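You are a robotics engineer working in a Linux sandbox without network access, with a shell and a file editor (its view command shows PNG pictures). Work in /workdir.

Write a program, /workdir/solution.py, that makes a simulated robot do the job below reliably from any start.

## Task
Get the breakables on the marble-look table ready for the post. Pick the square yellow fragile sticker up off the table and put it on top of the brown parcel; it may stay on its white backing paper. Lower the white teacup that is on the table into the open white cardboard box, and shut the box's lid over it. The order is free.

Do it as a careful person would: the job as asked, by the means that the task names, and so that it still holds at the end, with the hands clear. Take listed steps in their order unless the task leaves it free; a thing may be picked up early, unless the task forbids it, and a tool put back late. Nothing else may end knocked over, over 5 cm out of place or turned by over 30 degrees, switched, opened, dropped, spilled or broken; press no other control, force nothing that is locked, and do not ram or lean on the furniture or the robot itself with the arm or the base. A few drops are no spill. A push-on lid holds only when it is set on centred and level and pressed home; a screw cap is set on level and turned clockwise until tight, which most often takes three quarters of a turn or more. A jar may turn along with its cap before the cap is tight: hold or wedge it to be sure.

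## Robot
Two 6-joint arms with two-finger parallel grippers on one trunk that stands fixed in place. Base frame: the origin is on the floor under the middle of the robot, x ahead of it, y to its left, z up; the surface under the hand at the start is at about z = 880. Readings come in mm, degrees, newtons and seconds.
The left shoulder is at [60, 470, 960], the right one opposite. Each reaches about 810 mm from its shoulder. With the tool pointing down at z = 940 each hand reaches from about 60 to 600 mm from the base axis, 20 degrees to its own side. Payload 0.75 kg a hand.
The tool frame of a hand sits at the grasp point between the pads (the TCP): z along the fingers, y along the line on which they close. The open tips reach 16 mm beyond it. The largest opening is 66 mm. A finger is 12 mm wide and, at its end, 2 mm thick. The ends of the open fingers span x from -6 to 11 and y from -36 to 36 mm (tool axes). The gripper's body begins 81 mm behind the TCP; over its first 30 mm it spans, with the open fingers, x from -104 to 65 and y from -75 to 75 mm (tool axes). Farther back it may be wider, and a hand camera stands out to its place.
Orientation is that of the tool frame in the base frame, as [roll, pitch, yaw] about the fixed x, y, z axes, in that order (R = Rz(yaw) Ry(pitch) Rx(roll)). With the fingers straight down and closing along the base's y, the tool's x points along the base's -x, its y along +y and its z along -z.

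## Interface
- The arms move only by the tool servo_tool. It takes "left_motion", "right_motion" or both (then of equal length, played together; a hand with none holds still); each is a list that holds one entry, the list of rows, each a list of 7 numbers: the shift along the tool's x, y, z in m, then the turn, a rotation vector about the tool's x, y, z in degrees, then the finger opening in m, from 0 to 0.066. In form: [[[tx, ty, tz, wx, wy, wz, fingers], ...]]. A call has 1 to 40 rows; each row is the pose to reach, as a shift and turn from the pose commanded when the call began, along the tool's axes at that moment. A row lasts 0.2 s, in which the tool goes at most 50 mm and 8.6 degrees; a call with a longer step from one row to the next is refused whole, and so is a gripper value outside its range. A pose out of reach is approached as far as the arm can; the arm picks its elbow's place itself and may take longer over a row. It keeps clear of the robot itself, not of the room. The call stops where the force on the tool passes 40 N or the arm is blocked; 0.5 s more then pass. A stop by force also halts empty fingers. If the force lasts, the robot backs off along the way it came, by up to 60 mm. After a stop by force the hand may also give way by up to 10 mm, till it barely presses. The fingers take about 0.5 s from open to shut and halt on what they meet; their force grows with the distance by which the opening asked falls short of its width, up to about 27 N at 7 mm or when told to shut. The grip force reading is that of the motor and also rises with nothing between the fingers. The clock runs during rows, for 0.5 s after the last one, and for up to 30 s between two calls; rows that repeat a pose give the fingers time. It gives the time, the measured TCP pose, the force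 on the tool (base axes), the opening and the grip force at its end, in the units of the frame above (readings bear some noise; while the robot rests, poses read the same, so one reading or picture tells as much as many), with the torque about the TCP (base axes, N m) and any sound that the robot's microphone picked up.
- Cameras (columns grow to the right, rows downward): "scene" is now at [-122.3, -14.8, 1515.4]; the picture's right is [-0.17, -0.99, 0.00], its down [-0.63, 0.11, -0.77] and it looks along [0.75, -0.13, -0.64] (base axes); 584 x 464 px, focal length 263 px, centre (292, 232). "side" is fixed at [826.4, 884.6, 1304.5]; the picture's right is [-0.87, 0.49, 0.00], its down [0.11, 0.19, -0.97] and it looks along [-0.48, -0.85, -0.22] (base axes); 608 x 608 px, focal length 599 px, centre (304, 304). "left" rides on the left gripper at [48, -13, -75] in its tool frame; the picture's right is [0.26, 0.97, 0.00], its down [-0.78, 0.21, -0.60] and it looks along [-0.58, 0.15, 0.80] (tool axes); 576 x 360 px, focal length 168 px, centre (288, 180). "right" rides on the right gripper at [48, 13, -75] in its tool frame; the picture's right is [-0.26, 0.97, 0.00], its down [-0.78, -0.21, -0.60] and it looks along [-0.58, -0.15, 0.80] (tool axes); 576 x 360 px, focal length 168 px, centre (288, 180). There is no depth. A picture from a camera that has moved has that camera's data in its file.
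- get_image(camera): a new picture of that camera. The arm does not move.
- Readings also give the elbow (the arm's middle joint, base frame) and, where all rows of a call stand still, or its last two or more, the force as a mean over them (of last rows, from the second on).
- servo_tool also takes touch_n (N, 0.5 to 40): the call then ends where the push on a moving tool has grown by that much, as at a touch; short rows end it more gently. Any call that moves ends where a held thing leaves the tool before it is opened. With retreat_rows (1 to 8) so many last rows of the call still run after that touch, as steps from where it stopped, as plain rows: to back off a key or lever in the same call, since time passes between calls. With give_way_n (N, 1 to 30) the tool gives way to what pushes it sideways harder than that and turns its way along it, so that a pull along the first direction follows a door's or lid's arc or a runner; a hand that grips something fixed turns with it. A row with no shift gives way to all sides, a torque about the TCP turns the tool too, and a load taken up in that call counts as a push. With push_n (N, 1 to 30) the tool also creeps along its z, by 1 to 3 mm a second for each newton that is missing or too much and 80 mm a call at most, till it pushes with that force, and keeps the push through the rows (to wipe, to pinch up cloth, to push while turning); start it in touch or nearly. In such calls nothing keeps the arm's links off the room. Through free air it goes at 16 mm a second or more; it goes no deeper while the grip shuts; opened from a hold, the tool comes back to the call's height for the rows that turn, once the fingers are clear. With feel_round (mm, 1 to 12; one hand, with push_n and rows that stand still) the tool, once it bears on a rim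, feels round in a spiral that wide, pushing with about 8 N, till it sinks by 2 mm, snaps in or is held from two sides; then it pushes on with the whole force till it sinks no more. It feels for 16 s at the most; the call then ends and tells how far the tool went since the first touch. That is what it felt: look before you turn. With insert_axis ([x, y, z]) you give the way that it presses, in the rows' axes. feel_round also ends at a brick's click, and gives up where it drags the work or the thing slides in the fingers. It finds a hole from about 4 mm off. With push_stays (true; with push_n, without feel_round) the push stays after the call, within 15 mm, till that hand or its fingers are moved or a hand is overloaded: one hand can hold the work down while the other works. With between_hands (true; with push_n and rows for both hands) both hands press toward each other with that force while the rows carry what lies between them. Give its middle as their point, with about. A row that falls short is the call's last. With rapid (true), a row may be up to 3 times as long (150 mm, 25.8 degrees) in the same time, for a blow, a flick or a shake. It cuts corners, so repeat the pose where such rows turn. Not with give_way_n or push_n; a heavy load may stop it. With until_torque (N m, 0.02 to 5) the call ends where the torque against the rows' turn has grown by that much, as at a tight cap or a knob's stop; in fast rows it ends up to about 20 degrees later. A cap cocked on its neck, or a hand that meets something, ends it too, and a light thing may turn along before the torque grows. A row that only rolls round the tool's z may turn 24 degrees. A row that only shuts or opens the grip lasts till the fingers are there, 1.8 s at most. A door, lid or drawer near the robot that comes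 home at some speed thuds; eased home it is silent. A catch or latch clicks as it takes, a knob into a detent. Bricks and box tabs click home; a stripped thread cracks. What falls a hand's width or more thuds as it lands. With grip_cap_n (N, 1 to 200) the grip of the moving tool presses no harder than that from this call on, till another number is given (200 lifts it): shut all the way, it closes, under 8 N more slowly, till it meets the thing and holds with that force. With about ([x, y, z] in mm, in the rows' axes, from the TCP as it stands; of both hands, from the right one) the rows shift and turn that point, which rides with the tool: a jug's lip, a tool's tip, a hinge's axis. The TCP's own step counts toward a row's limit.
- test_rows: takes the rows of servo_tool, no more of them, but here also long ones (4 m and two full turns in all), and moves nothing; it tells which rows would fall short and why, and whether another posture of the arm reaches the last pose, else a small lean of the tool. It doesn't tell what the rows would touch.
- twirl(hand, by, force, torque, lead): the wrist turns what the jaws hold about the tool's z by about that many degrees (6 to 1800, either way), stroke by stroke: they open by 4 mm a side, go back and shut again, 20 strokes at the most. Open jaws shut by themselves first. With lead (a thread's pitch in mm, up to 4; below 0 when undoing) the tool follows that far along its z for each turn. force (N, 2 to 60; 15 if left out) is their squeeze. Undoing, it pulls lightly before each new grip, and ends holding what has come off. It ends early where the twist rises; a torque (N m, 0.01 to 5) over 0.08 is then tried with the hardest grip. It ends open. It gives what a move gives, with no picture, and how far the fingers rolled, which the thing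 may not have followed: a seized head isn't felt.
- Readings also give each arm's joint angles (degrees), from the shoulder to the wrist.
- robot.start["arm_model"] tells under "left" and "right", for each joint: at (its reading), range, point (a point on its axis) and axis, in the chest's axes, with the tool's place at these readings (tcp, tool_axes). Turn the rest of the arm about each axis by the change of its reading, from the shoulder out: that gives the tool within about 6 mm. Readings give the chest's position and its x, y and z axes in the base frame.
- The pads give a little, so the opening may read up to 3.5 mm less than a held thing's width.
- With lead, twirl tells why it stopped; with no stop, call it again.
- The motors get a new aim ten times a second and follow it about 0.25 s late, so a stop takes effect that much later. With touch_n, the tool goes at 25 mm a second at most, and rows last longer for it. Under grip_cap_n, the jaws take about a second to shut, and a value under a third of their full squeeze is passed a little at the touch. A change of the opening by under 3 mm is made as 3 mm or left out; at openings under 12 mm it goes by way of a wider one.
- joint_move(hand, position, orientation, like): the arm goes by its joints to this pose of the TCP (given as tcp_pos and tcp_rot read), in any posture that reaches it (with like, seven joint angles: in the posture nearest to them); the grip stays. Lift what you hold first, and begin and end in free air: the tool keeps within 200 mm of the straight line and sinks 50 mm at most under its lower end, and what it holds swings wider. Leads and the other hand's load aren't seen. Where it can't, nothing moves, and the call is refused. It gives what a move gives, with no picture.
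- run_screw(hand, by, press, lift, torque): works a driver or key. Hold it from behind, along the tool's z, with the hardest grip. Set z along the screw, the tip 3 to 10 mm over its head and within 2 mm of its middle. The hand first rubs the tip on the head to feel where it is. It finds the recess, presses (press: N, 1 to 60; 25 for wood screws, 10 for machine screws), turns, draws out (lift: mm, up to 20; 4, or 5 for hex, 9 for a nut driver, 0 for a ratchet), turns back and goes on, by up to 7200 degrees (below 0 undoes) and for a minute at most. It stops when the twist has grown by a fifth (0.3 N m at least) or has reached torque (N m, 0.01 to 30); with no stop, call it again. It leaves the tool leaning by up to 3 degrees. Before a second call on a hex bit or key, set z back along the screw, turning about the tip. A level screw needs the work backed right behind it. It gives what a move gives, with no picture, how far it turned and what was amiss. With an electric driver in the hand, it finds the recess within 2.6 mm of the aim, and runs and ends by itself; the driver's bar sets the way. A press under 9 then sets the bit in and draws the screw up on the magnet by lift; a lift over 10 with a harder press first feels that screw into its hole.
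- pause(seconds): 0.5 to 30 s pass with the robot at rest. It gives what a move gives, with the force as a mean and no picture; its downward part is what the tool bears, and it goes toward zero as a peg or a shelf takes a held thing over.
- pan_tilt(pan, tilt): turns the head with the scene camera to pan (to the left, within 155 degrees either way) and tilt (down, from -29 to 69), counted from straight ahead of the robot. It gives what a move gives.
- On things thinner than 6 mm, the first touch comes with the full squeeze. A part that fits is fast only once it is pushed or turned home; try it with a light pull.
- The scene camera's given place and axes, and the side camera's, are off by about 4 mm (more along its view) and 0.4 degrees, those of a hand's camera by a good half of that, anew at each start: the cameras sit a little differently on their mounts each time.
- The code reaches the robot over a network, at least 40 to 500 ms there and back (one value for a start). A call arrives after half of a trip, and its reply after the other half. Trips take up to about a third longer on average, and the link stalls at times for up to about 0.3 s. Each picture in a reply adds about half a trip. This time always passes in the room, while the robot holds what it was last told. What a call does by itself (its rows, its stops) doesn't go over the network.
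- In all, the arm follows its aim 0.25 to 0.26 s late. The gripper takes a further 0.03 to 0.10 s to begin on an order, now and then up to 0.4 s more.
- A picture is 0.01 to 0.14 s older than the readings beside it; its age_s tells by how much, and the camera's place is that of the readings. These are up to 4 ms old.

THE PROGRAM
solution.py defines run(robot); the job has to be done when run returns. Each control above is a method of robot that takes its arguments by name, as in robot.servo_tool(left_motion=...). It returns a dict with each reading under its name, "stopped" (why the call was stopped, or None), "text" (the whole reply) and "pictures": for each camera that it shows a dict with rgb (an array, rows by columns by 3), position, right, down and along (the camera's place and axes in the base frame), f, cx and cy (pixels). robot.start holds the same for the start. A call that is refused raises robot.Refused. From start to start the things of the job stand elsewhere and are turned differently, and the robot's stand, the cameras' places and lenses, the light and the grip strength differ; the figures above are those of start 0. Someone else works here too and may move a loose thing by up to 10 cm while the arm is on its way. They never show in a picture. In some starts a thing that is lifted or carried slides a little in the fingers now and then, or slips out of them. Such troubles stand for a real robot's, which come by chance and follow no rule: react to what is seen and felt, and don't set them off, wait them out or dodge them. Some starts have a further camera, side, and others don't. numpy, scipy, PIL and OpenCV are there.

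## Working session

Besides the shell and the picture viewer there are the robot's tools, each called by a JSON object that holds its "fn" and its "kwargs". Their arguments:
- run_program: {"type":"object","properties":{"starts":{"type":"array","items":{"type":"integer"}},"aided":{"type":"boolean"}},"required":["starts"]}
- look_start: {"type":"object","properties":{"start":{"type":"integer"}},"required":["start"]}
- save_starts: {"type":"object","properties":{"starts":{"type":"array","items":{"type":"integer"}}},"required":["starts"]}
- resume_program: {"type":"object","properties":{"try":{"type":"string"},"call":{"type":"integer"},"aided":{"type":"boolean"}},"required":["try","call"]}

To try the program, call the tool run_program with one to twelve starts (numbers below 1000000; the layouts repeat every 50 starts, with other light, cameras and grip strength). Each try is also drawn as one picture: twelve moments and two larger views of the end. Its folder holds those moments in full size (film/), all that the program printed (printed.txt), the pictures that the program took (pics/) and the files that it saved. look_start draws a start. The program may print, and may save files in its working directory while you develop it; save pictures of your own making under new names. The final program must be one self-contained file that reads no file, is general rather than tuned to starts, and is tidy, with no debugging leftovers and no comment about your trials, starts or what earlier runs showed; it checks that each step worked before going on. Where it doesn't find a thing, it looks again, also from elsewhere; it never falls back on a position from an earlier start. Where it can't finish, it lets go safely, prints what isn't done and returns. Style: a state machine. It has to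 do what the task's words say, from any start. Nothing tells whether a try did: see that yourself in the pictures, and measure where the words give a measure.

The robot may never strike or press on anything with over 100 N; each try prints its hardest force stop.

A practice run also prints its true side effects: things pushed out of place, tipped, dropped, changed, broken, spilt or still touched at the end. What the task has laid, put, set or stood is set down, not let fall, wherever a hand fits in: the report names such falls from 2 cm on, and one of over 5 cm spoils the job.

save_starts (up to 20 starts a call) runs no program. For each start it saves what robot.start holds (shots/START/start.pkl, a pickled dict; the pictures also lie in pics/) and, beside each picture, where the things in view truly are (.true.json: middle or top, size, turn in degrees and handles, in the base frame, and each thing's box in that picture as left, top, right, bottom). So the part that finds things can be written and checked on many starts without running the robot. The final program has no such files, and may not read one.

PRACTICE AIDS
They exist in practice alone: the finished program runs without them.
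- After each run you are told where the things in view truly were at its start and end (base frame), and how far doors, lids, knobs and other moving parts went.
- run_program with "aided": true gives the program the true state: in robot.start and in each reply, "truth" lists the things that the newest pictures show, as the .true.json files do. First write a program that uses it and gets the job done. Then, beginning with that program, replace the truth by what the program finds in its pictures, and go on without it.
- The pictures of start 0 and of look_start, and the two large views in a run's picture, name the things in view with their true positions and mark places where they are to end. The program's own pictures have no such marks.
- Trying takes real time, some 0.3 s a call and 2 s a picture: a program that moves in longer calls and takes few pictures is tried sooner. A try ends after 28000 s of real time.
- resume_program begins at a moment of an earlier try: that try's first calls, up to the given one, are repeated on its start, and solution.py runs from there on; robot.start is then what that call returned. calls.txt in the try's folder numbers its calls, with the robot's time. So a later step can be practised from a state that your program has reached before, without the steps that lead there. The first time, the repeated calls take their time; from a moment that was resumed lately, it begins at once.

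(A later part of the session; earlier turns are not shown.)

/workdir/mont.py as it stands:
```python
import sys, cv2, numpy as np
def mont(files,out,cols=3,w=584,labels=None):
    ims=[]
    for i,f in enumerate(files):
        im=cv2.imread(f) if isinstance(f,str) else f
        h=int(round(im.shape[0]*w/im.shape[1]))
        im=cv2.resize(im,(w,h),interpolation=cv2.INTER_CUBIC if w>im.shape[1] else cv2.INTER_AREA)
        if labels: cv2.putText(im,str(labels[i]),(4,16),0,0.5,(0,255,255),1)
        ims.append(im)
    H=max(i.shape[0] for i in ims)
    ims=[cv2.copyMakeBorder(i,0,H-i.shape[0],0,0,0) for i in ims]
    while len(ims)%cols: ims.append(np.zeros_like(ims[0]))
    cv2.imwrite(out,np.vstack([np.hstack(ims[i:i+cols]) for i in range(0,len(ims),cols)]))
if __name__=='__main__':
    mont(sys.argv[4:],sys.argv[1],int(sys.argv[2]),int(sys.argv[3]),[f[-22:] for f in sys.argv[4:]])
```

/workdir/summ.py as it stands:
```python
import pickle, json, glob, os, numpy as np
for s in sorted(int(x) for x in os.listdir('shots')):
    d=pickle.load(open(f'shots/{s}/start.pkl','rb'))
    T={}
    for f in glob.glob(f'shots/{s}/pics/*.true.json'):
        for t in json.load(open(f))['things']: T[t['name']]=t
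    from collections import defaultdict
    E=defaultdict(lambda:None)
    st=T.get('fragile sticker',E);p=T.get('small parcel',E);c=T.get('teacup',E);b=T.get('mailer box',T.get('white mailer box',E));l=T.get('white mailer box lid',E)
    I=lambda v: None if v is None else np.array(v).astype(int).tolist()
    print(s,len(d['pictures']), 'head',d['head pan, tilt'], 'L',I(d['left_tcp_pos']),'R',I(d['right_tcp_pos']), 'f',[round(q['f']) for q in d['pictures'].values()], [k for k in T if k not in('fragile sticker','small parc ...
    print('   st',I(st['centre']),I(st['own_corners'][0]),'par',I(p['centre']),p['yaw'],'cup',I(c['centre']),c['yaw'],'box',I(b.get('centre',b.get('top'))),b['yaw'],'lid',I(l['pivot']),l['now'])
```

View /workdir/tmp/a.png

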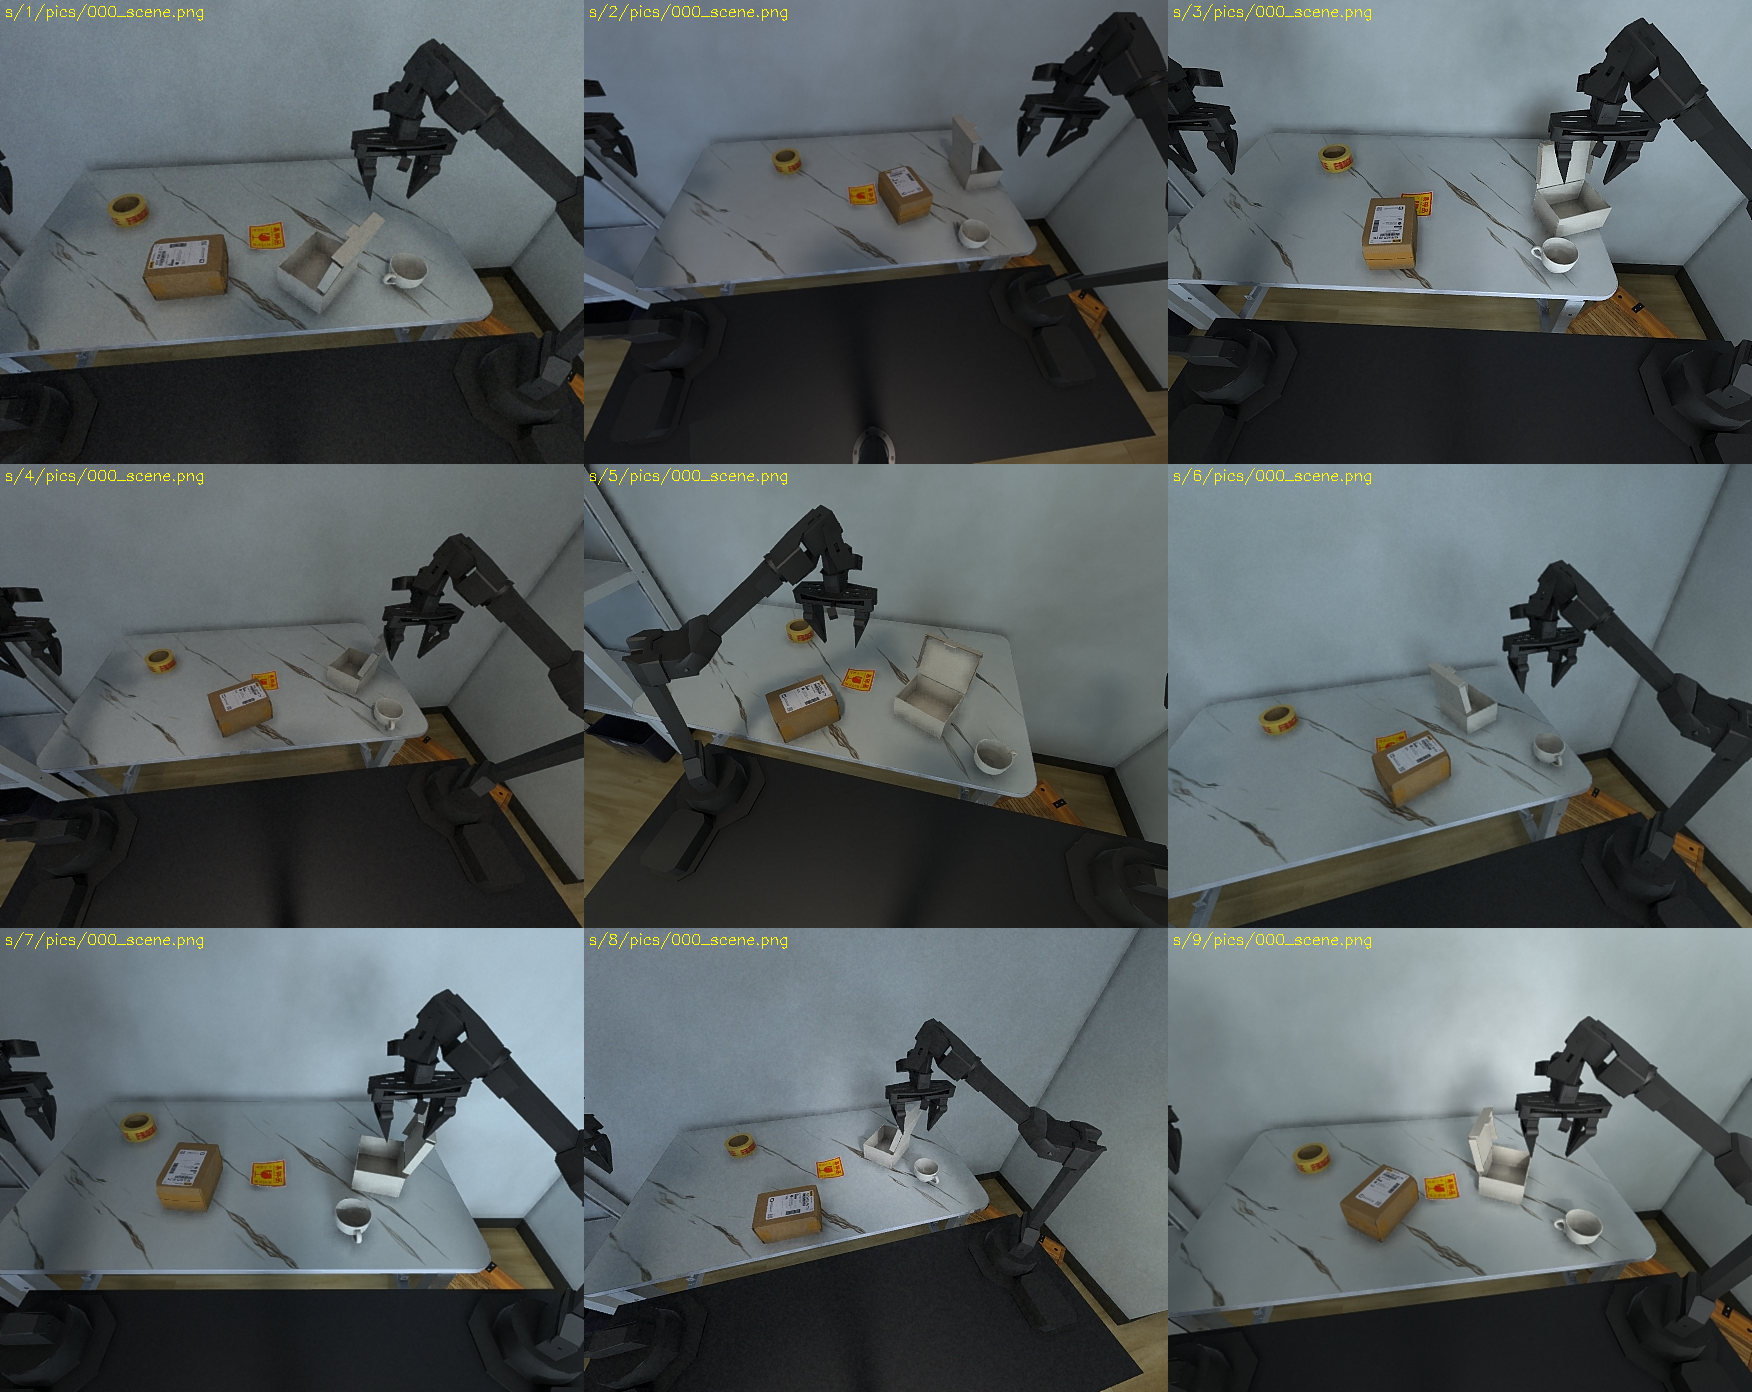

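View /workdir/tmp/b.png

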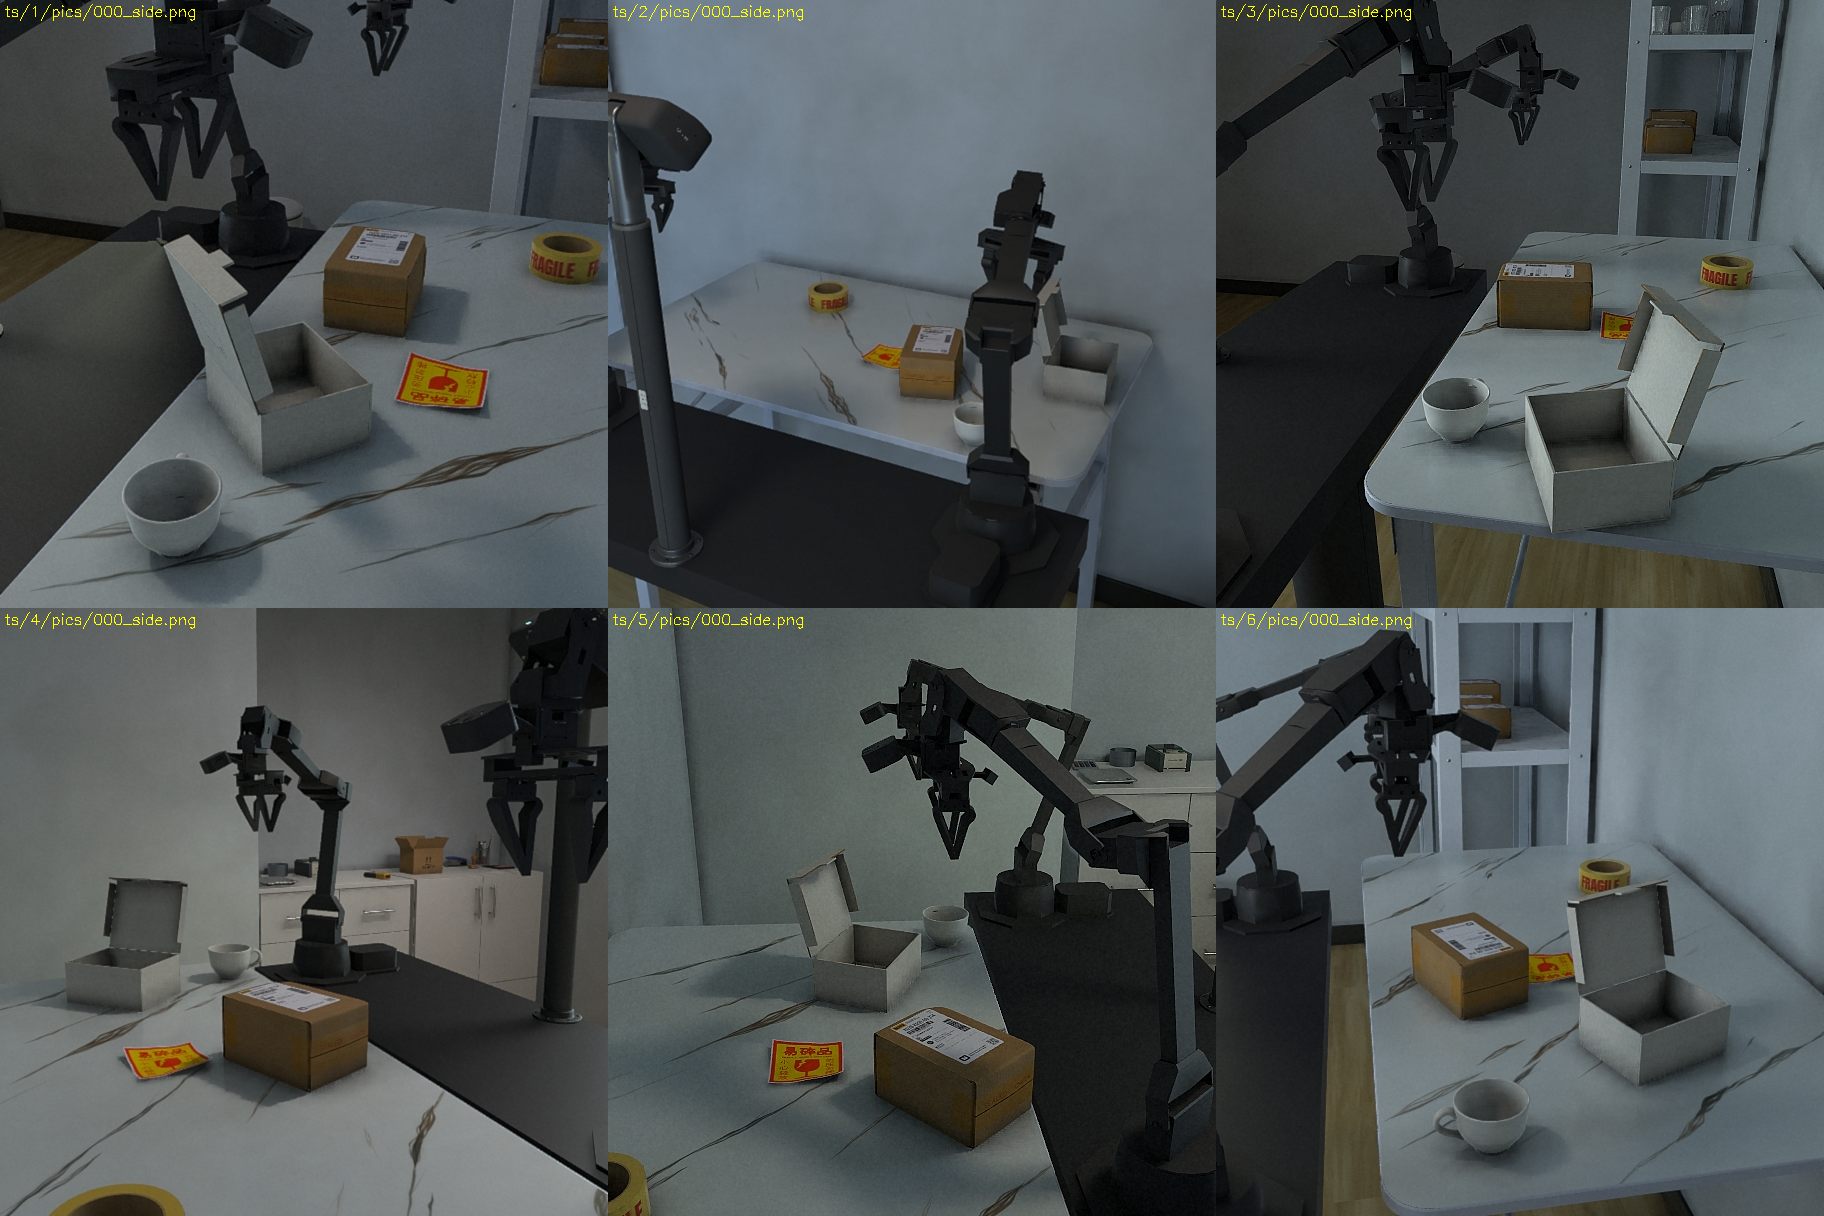

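```bash
cd /workdir; cat > crops.py <<'E'
import sys, json, cv2, numpy as np, os
from mont import mont
def crops(names,out,n=12,size=450,cols=4,cam='side'):
    L=[]
    for s in range(50):
        f=f'shots/{s}/pics/000_{cam}.true.json'
        if not os.path.exists(f): continue
        bs=[t['box'] for t in json.load(open(f))['things'] if t['name'] in names and 'box' in t]
        if len(bs)<len(names): continue
        b=np.array(bs); x0,y0=b[:,:2].min(0); x1,y1=b[:,2:].max(0)
        L.append((max(x1-x0,y1-y0),s,(x0+x1)/2,(y0+y1)/2))
    L.sort(reverse=True); ims=[];lab=[]
    for w,s,cx,cy in L[:n]:
        im=cv2.imread(f'shots/{s}/pics/000_{cam}.png'); k=size/(w*1.15)
        M=np.array([[k,0,size/2-k*cx],[0,k,size/2-k*cy]])
        c=cv2.warpAffine(im,M,(size,size),flags=cv2.INTER_CUBIC)
        c=np.clip(c.astype(float)*220/np.percentile(c,99),0,255).astype(np.uint8)
        ims.append(c);lab.append(s)
    mont(ims,out,cols,size,lab)
crops(['mailer box','white mailer box lid'],'tmp/a.png')
crops(['fragile sticker'],'tmp/b.png',n=12,size=360)
crops(['teacup'],'tmp/c.png',n=12,size=360)
E
python3 crops.py
```

```text
(no output)
```

View /workdir/tmp/a.png

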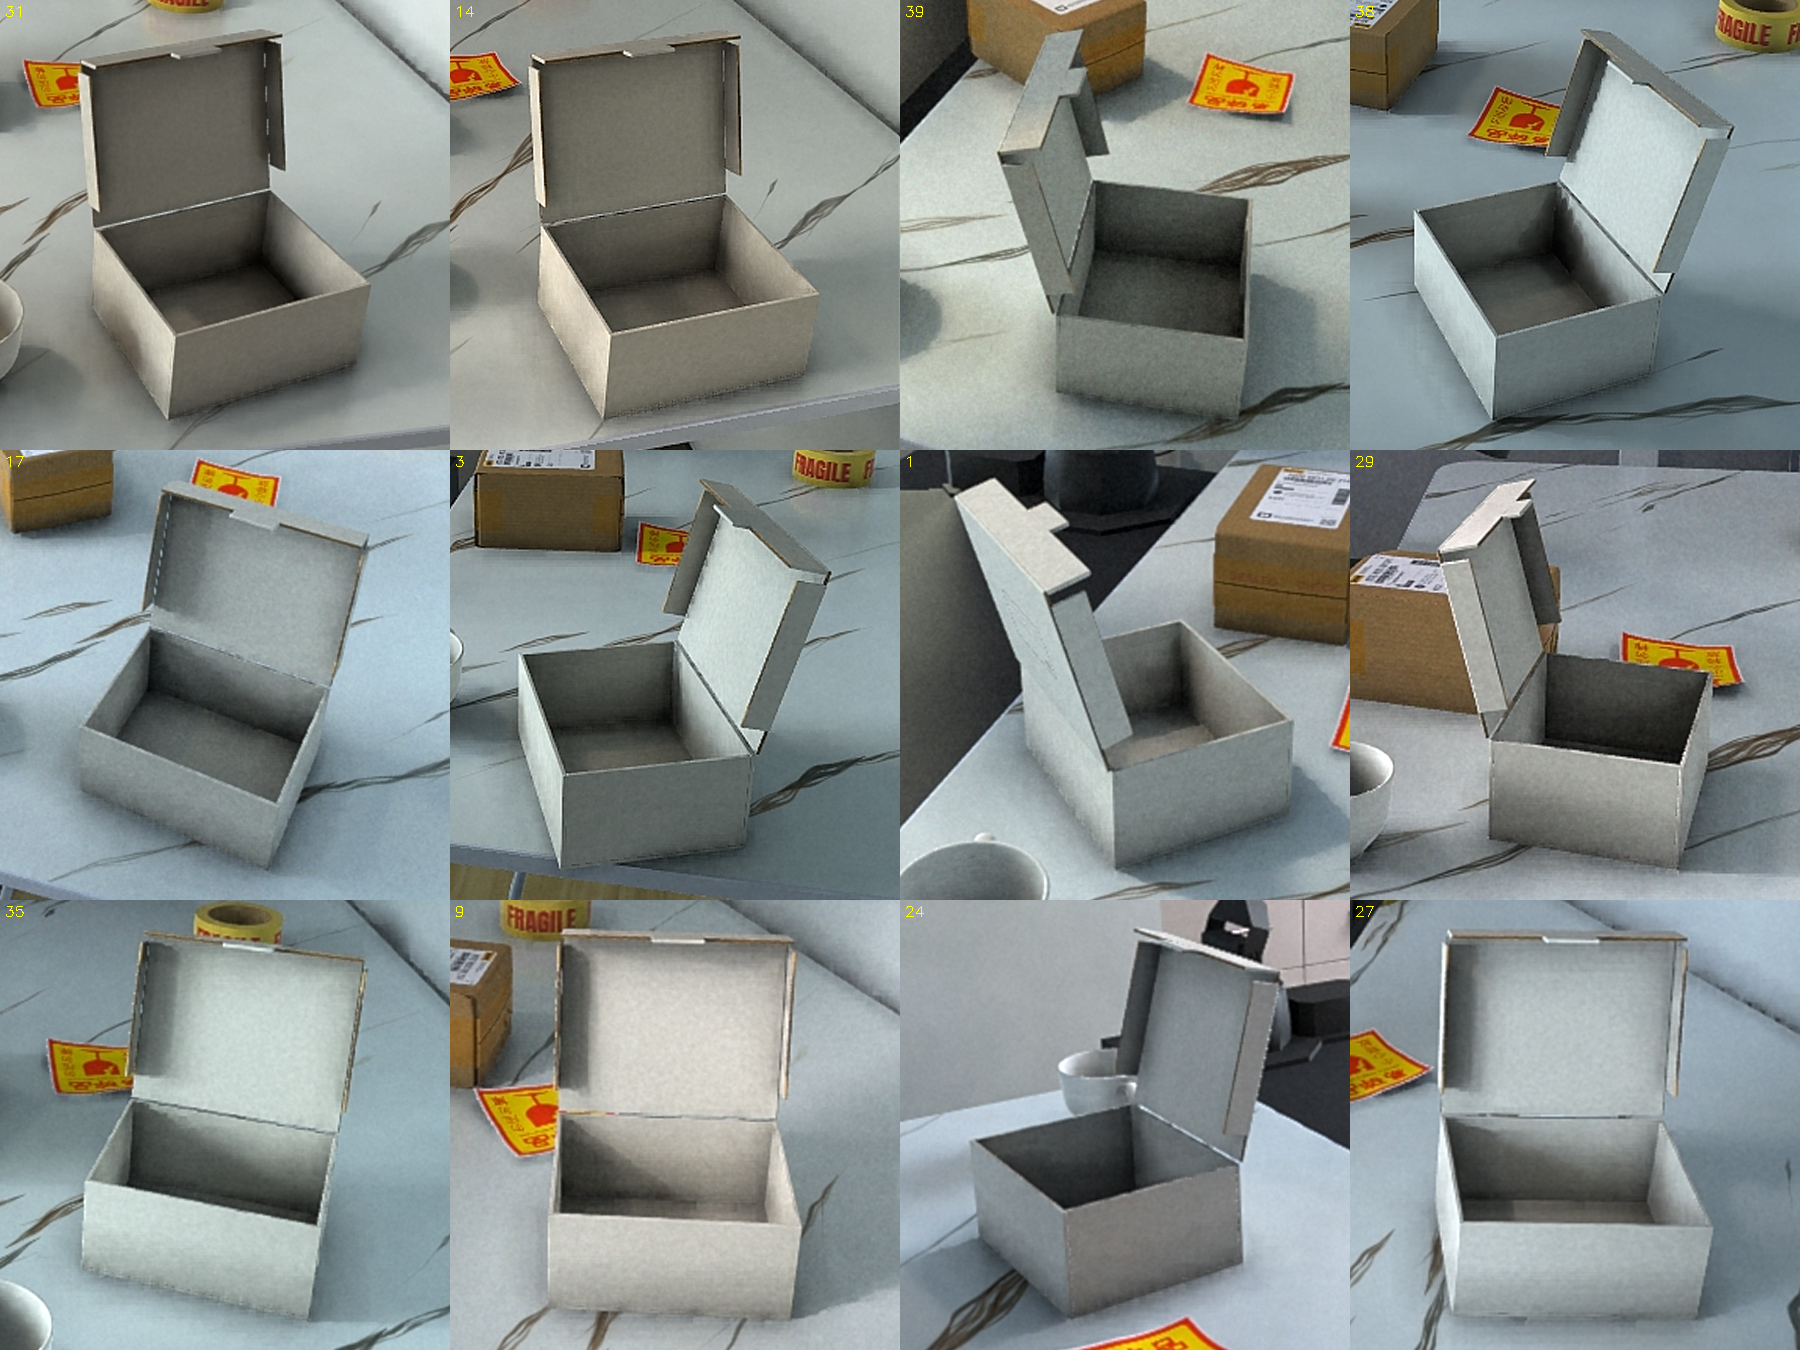

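View /workdir/tmp/b.png

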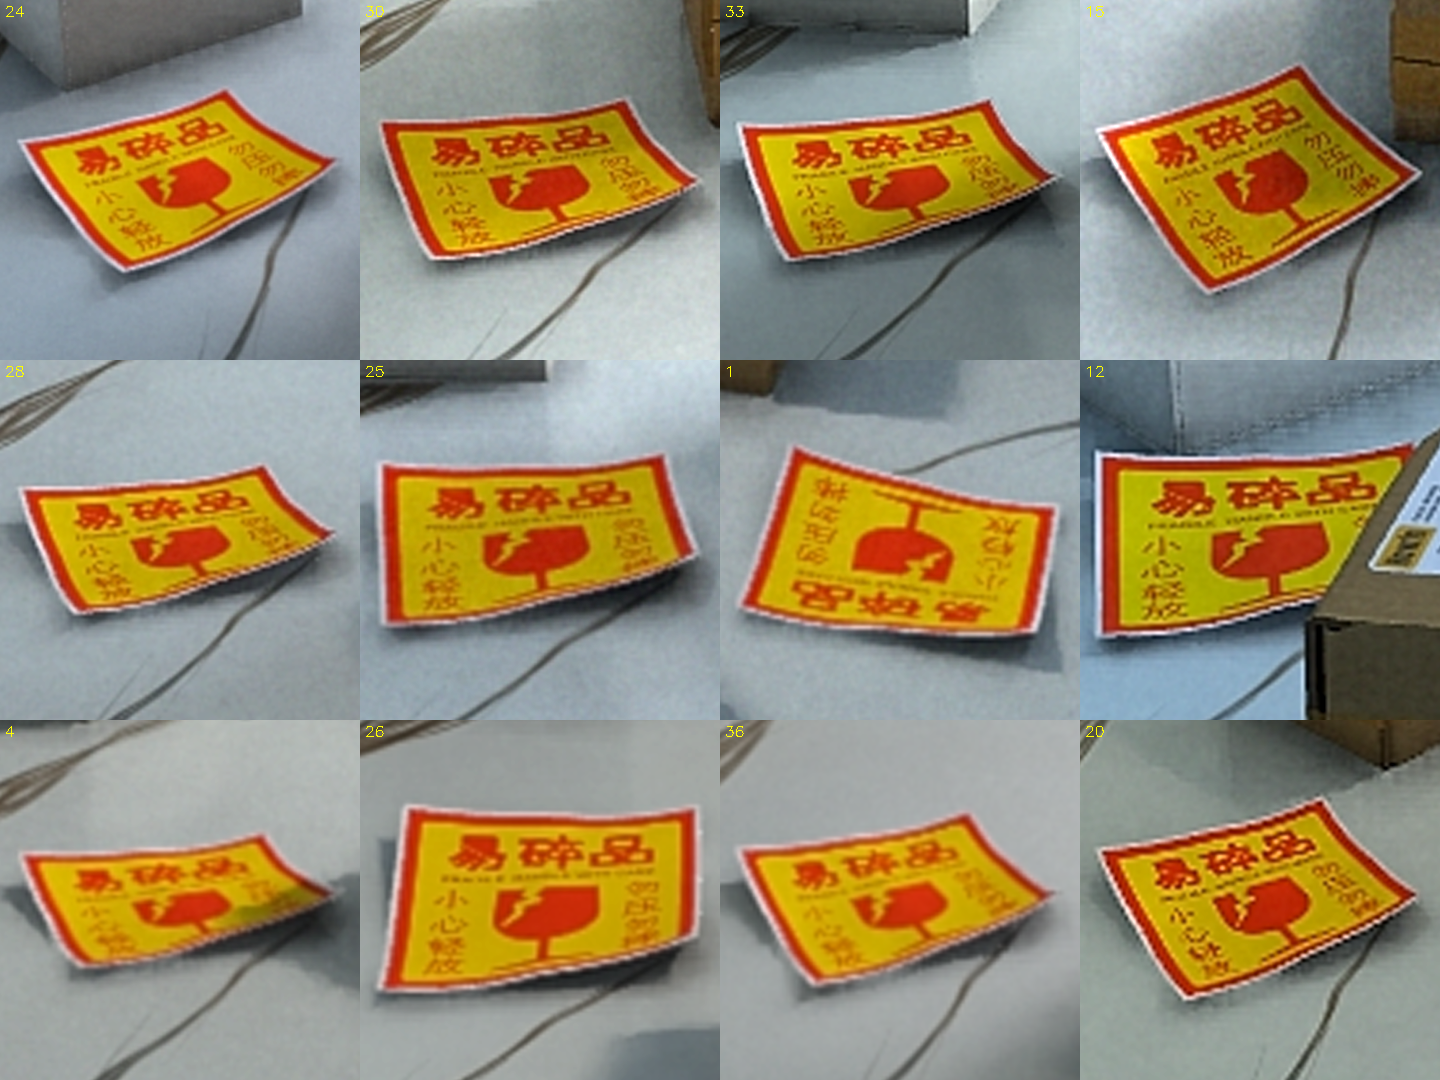

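View /workdir/tmp/c.png

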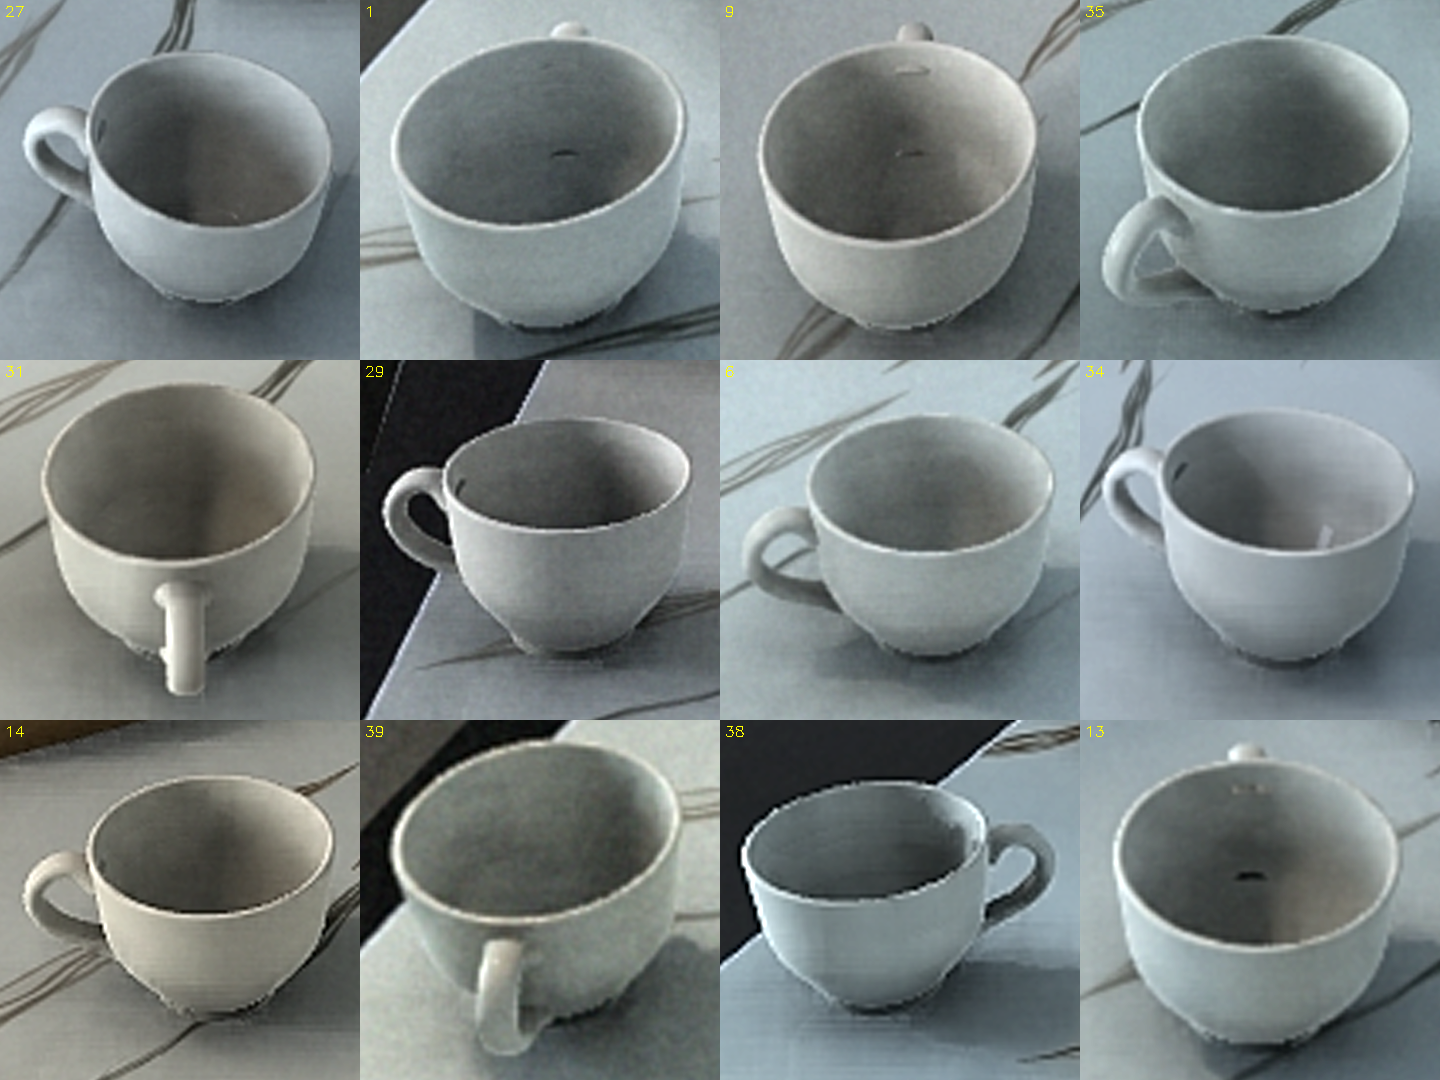

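```bash
cd /workdir
cat > lib0.py <<'E'
import numpy as np, time, pickle
from scipy.spatial.transform import Rotation as Rot
np.set_printoptions(precision=1, suppress=True, linewidth=160)
def rpy(r): return Rot.from_euler('xyz', r, degrees=True).as_matrix()
def rv(R): return np.degrees(Rot.from_matrix(R).as_rotvec())
def rm(v): return Rot.from_rotvec(np.radians(v)).as_matrix()
def frame(az, tilt, roll):
    "tool z leans by tilt toward azimuth az; roll 0: closing axis level, camera side (x) toward -az"
    R0=np.diag([-1.,1,-1])
    return rm([0,0,az])@rm([0,-tilt,0])@R0@rm([0,0,roll])
class Arm:
    def __init__(s, robot, hand):
        s.r=robot; s.h=hand; s.read(robot.start); s.cp=s.p.copy(); s.cR=s.R.copy(); s.g=s.w
    def read(s, d):
        s.d=d; h=s.h; s.p=np.array(d[h+'_tcp_pos']); s.R=rpy(d[h+'_tcp_rot']); s.w=d[h+'_width']; s.F=np.array(d[h+'_force']); s.gf=d[h+'_grasp_force']
    def path(s, wps, step=30, ang=7, hold=0, tag='', **kw):
        "wps: commanded poses (p,R,g)"
        rows=[]; p0,R0,g0=s.cp,s.cR,s.g; poses=[]
        for p,R,g in wps:
            p=np.array(p,float); w=rv(R0.T@R)
            n=max(1,int(np.ceil(max(np.linalg.norm(p-p0)/step,np.linalg.norm(w)/ang))))
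            for i in range(1,n+1): poses.append((p0+(p-p0)*i/n,R0@rm(w*i/n),g0+(g-g0)*i/n))
            p0,R0,g0=p,R,g
        poses+=[poses[-1]]*hold
        for k in range(0,len(poses),40):
            ch=poses[k:k+40]
            rows=[[*(s.cR.T@(p-s.cp)/1000),*rv(s.cR.T@R),g/1000] for p,R,g in ch]
            d=s.r.servo_tool(**{s.h+'_motion':[[[float(x) for x in r] for r in rows]]},**kw)
            off=s.cp-s.p; offR=s.R.T@s.cR
            s.read(d); s.cp,s.cR,s.g=ch[-1]
            if d['stopped']: s.cp=s.p+off; s.cR=s.R@offR; break
        print(f"[{s.h} {tag}] t={d['t']} p={s.p} err={s.p-s.cp} rerr={rv(s.R@s.cR.T)} F={s.F} w={s.w} gf={s.gf} stop={d['stopped']} pics={list(d['pictures'])} {d.get('sound','')}")
        return d
    def go(s,p,R=None,g=None,**kw): return s.path([(p,s.cR if R is None else R,s.g if g is None else g)],**kw)
    def rel(s,dp,g=None,**kw): return s.go(s.cp+np.array(dp,float),None,g,**kw)
def truth(d): return {t['name']:t for t in d['truth']} if isinstance(d['truth'],list) else {t['name']:t for t in d['truth']['things']}
E
cat > e1.py <<'E'
def run(robot):
    import os; print(os.getcwd(), [m for m in dir(robot) if m[0]!='_'])
    print(robot.start['truth'])
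    L=Arm(robot,'left'); T=truth(robot.start)
    c=np.array(T['fragile sticker']['own_corners'][1]); u=np.array([1,-1,0])/2**.5
    R=frame(-45,45,90)
    d=L.go(c-u*80+[0,0,150],R,40); print(d['text']); print(d.keys())
    d=L.go(c-u*30+[0,0,60],R,40)
    for i in range(3): L.rel([0,0,-2])
    for i in range(3): L.rel([0,0,2])
    for i in range(3): L.rel([2,2,0])
    d=L.rel([0,0,-70],touch_n=4,step=5); print(d['text'])
    d=L.rel([0,0,0],hold=3); print(d['text'])
    d=L.rel([0,0,5])
    d=robot.get_image(camera='side'); print(d['text'])
    d=robot.pan_tilt(pan=0,tilt=45); print(d['text'],list(d['pictures']))
    print(robot.test_rows(left_motion=[[[0,0,0.6,0,0,0,0.04]]]))
E
cat lib0.py e1.py > solution.py
```

```text
(no output)
```

{"fn": "run_program", "kwargs": {"starts": [9], "aided": true}}

```text
start 9: the program ran to its end; ended at 21 s after 17 calls; force stops 0; side effects: parcel is still touched; picture: runs/003_start9/film.png
truly, at the start (base frame, mm): fragile sticker middle [500.0, -30.0, 883.0], its own corners [[548.0, 21.0, 884.0], [450.0, 16.0, 895.0], [452.0, -81.0, 884.0], [551.0, -77.0, 893.0]], 100% lying open; small parcel middle [424.0, 135.0, 927.0], turned -125.0 degrees; teacup middle [282.0, -360.0, 911.0], turned 69.0 degrees; white mailer box top [504.0, -232.0, 882.0], turned -26.0 degrees; white mailer box lid middle [540.0, -157.0, 1033.0], turned to 105.0 degrees (shut 0.0, open 115.0); mailer box middle [504.0, -232.0, 917.0], turned -26.0 degrees; white backing paper middle [500.0, -30.0, 883.0], its own corners [[550.0, 23.0, 885.0], [448.0, 18.0, 895.0], [450.0, -83.0, 885.0], [553.0, -79.0, 894.0]], 100% lying open
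truly, at the end (base frame, mm): fragile sticker middle [502.0, -38.0, 883.0], its own corners [[548.0, 15.0, 884.0], [450.0, 7.0, 894.0], [456.0, -91.0, 884.0], [554.0, -83.0, 893.0]], 100% lying open; small parcel middle [446.0, 111.0, 927.0], turned -122.0 degrees; teacup middle [282.0, -360.0, 911.0], turned 69.0 degrees; white mailer box top [504.0, -232.0, 882.0], turned -26.0 degrees; white mailer box lid middle [540.0, -157.0, 1033.0], turned to 105.0 degrees (shut 0.0, open 115.0); white backing paper middle [502.0, -38.0, 883.0], its own corners [[550.0, 17.0, 885.0], [448.0, 9.0, 895.0], [454.0, -93.0, 885.0], [556.0, -84.0, 895.0]], 100% lying open; mailer box middle [504.0, -232.0, 917.0], turned -26.0 degrees; roll of warning tape middle [670.0, 390.0, 904.0], turned -90.0 degrees
truly, parts that move: white mailer box lid turns from 0 (shut) to 115 (open) degrees: 105 at the start, 105 to 105 on the way, 105 at the end

left_width: 39.7
left_grasp_force: 0.0
left_joint angles: [50.9, 15.4, 0.0, 94.3, -12.2, 19.6, -75.7]
left_elbow: [146.0, 363.0, 1233.0]
right_tcp_pos: [270.8, -230.0, 1195.3]
right_tcp_rot: [-179.8, -0.3, -180.0]
right_force: [0.8, 2.7, 3.5]
right_torque: [-0.2, 0.13, -0.04]
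right_width: 65.9
right_grasp_force: 0.1
right_joint angles: [48.7, -1.4, 0.0, 64.9, 0.1, 116.9, 48.7]
right_elbow: [93.9, -431.0, 1260.9]
chest position: [-0.1, 0.1, 960.0]
chest axes: [[1.0, 0.0, 0.0], [0.0, 1.0, 0.0], [0.0, 0.0, 1.0]]
head pan, tilt: [-0.1, 44.9] []
{'stopped': None, 'text': 'left hand would fall short: row 1 (row 1: joint 2 at its end (1 is at the shoulder); short by 363.0 mm and 0.0 degrees; no clear posture reaches the last pose from here)', 'left hand would fall short': 'row 1 (row 1: joint 2 at its end (1 is at the shoulder); short by 363.0 mm and 0.0 degrees; no clear posture reaches the last pose from here)', 'truth': [{'name': 'fragile sticker', 'centre': [502.0, -38.0, 883.0], 'corners': [[554.0, -83.0, 893.0], [548.0, 15.0, 884.0], [450.0, 7.0, 894.0], [456.0, -91.0, 884.0]], 'top_z': 894.0, 'own_corners': [[548.0, 15.0, 884.0], [450.0, 7.0, 894.0], [456.0, -91.0, 884.0], [554.0, -83.0, 893.0]], 'lies_open': 1.0}, {'name': 'small parcel', 'centre': [446.0, 111.0, 927.0], 'size': [118.0, 179.0, 94.0], 'yaw': -122.0, 'tilt': 0, 'foot_top_z': [880.0, 974.0]}, {'name': 'teacup', 'centre': [282.0, -360.0, 911.0], 'size': [112.0, 86.0, 62.0], 'yaw': 69.0, 'tilt': 0, 'foot_top_z': [880.0, 942.0], 'handles': [[302.0, -311.0, 920.0]]}, {'name': 'white mailer box', 'top': [504.0, -232.0, 882.0], 'size': [154.0, 124.0], 'yaw': -26.0}, {'name': 'white mailer box lid', 'centre': [540.0, -157.0, 1033.0], 'handles': [[542.0, -154.0, 1088.0]], 'moves': 'turns', 'axis': [-0.9, 0.43, 0.0], 'pivot': [532.0, -173.0, 956.0], 'now': 105.0, 'shut_open': [0.0, 115.0]}, {'name': 'white backing paper', 'centre': [502.0, -38.0, 883.0], 'corners': [[556.0, -84.0, 895.0], [550.0, 17.0, 885.0], [448.0, 9.0, 895.0], [454.0, -93.0, 885.0]], 'top_z': 895.0, 'own_corners': [[550.0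, 17.0, 885.0], [448.0, 9.0, 895.0], [454.0, -93.0, 885.0], [556.0, -84.0, 895.0]], 'lies_open': 1.0}, {'name': 'mailer box', 'centre': [504.0, -232.0, 917.0], 'size': [160.0, 130.0, 75.0], 'yaw': -26.0, 'tilt': 0, 'foot_top_z': [880.0, 955.0]}, {'name': 'roll of warning tape', 'centre': [670.0, 390.0, 904.0], 'size': [105.0, 108.0, 48.0], 'yaw': -90.0, 'tilt': 0, 'foot_top_z': [880.0, 928.0]}], 'pictures': {}}
```

```bash
cd /workdir; ls runs/003_start9 runs/003_start9/*/; grep -v "^right_\|^chest" runs/003_start9/printed.txt | cut -c1-260 | head -70; cat runs/003_start9/calls.txt | cut -c1-150
```

```text
runs/003_start9:
calls.txt
film
film.png
pics
printed.txt
solution.py

runs/003_start9/film/:
00_0s.png
01_0s.png
02_6s.png
03_6s.png
04_6s.png
05_12s.png
06_12s.png
07_18s.png
08_18s.png
09_18s.png
10_21s.png
11_21s.png

runs/003_start9/pics/:
000_left.json
000_left.png
000_right.json
000_right.png
000_scene.json
000_scene.png
000_side.json
000_side.png
018_side.json
018_side.png
/workdir/runs/003_start9 ['Refused', 'start']
[{'name': 'fragile sticker', 'centre': [500.0, -30.0, 883.0], 'corners': [[551.0, -77.0, 893.0], [548.0, 21.0, 884.0], [450.0, 16.0, 895.0], [452.0, -81.0, 884.0]], 'top_z': 895.0, 'own_corners': [[548.0, 21.0, 884.0], [450.0, 16.0, 895.0], [452.0, -81.0, 884.
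[left ] t=4.8 p=[ 391.6   75.6 1040.5] err=[-1.8  3.  -4.5] rerr=[1.1 0.1 0.4] F=[-6.8  9.2  0.1] w=40.0 gf=0.1 stop=None pics=[] 
t: 4.8
left_tcp_pos: [391.6, 75.6, 1040.5]
left_tcp_rot: [135.8, -0.7, 45.4]
left_force: [-6.8, 9.2, 0.1]
left_torque: [0.41, 0.22, 0.1]
left_width: 40.0
left_grasp_force: 0.1
left_joint angles: [52.2, 4.9, 0.0, 98.6, -10.7, 33.0, -76.1]
left_elbow: [112.1, 403.1, 1254.1]
left joints allow a turn about the tool's z of: [100.0, -250.0]
head pan, tilt: [-7.1, 40.1]
dict_keys(['stopped', 'text', 't', 'left_tcp_pos', 'left_tcp_rot', 'left_force', 'left_torque', 'left_width', 'left_grasp_force', 'left_joint angles', 'left_elbow', 'right_tcp_pos', 'right_tcp_rot', 'right_force', 'right_torque', 'right_width', 'right_grasp_fo
[left ] t=6.3 p=[ 430.5   34.  1003.7] err=[ 1.7 -3.2 48.7] rerr=[-3.5 -4.4 -0.7] F=[-13.2  16.3  26.7] w=37.8 gf=0.1 stop=None pics=[] 
[left ] t=7.2 p=[ 431.1   33.5 1003.7] err=[ 2.3 -3.7 50.7] rerr=[-3.7 -4.5 -0.5] F=[-15.   14.4  29.4] w=38.1 gf=0.1 stop=None pics=[] 
[left ] t=8.2 p=[ 431.3   33.3 1003.8] err=[ 2.5 -3.9 52.8] rerr=[-3.8 -4.6 -0.6] F=[-11.4  12.7  30.4] w=38.1 gf=0.0 stop=None pics=[] 
[left ] t=9.1 p=[ 431.9   32.4 1003.8] err=[ 3.1 -4.8 54.8] rerr=[-4.1 -4.8 -0.5] F=[-9.1  8.7 33.1] w=38.1 gf=0.1 stop=None pics=[] 
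[left ] t=10.1 p=[ 432.    32.3 1003.5] err=[ 3.2 -4.9 52.5] rerr=[-4.1 -4.8 -0.6] F=[-11.1  12.7  29.2] w=37.8 gf=0.0 stop=None pics=[] 
[left ] t=11.0 p=[ 432.    32.2 1003.5] err=[ 3.2 -5.  50.5] rerr=[-4.1 -4.8 -0.6] F=[-14.3  14.1  23.5] w=37.4 gf=0.0 stop=None pics=[] 
[left ] t=11.9 p=[ 431.9   32.2 1003.5] err=[ 3.1 -5.  48.5] rerr=[-4.  -4.8 -0.7] F=[-11.5  11.5  22.2] w=37.4 gf=0.1 stop=None pics=[] 
[left ] t=12.9 p=[ 432.2   32.3 1003.6] err=[ 1.4 -6.9 48.6] rerr=[-4.  -4.6 -0.8] F=[-11.5  10.3  24.6] w=37.4 gf=0.2 stop=None pics=[] 
[left ] t=13.8 p=[ 432.3   32.4 1003.5] err=[-0.5 -8.8 48.5] rerr=[-4.1 -4.6 -0.9] F=[-13.3  10.2  23.8] w=37.4 gf=0.1 stop=None pics=[] 
[left ] t=14.8 p=[ 432.5   32.6 1003.3] err=[ -2.3 -10.6  48.3] rerr=[-4.1 -4.4 -1.1] F=[-11.    3.7  26.4] w=37.1 gf=0.0 stop=None pics=[] 
[left ] t=16.0 p=[ 433.5   32.  1006.2] err=[ -2.3 -10.6  48.3] rerr=[-4.1 -4.4 -1.1] F=[-2.1  0.5  1.4] w=39.4 gf=0.0 stop=stopped in row 3 (left hand): the force on the tool changed by as much as was asked; the commanded pose now lies on the row's line, as f
t: 16.0
left_tcp_pos: [433.5, 32.0, 1006.2]
left_tcp_rot: [128.3, -0.4, 43.8]
left_force: [-2.1, 0.5, 1.4]
left_torque: [-0.13, -0.26, -0.07]
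left_width: 39.4
left_grasp_force: 0.0
left_joint angles: [50.9, 15.5, 0.0, 94.7, -12.6, 18.7, -75.5]
left_elbow: [146.9, 363.2, 1233.1]
left joints allow a turn about the tool's z of: [100.0, -250.0]
head pan, tilt: [-7.1, 40.1]
stopped in row 3 (left hand): the force on the tool changed by as much as was asked; the commanded pose now lies on the row's line, as far along as the tool got
[left ] t=17.6 p=[ 433.3   32.  1006.9] err=[ -2.5 -10.6  49. ] rerr=[-4.1 -4.5 -1.1] F=[-0.6  1.2 -0.2] w=39.4 gf=0.0 stop=None pics=[] 
t: 17.6
left_tcp_pos: [433.3, 32.0, 1006.9]
left_tcp_rot: [128.2, -0.4, 43.8]
left_force: [-0.6, 1.2, -0.2]
left_mean force: [-1.1, 1.23, -0.22]
left_torque: [-0.21, -0.31, -0.12]
left_width: 39.4
left_grasp_force: 0.0
left_joint angles: [50.9, 15.5, 0.0, 94.6, -12.5, 18.7, -75.5]
left_elbow: [146.9, 363.2, 1233.1]
left joints allow a turn about the tool's z of: [100.0, -250.0]
head pan, tilt: [-7.1, 40.1]
[left ] t=18.5 p=[ 433.3   32.6 1007. ] err=[ -2.5 -10.   44.1] rerr=[-3.9 -4.1 -1. ] F=[-0.3  1.8 -2.8] w=39.4 gf=0.1 stop=None pics=[] 
taken
t: 20.2
left_tcp_pos: [433.2, 32.7, 1007.3]
left_tcp_rot: [128.8, -0.3, 44.0]
left_force: [-0.7, 0.2, -3.3]
left_torque: [-0.3, -0.28, -0.1]
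left_width: 39.7
left_grasp_force: 0.0
left_joint angles: [50.9, 15.4, 0.0, 94.3, -12.2, 19.6, -75.7]
left_elbow: [146.0, 363.0, 1233.0]
head pan, tilt: [-0.1, 44.9] []
{'stopped': None, 'text': 'left hand would fall short: row 1 (row 1: joint 2 at its end (1 is at the shoulder); short by 363.0 mm and 0.0 degrees; no clear posture reaches the last pose from here)', 'left hand would fall short': 'row 1 (row 1: joint 2 at its e
1 4.8 s servo_tool
2 6.3 s servo_tool
3 7.2 s servo_tool
4 8.2 s servo_tool
5 9.1 s servo_tool
6 10.1 s servo_tool
7 11.0 s servo_tool
8 11.9 s servo_tool
9 12.9 s servo_tool
10 13.8 s servo_tool
11 14.8 s servo_tool
12 16.0 s servo_tool
13 17.6 s servo_tool
14 18.5 s servo_tool
15 18.8 s get_image
16 20.2 s pan_tilt
17 20.4 s test_rows
```

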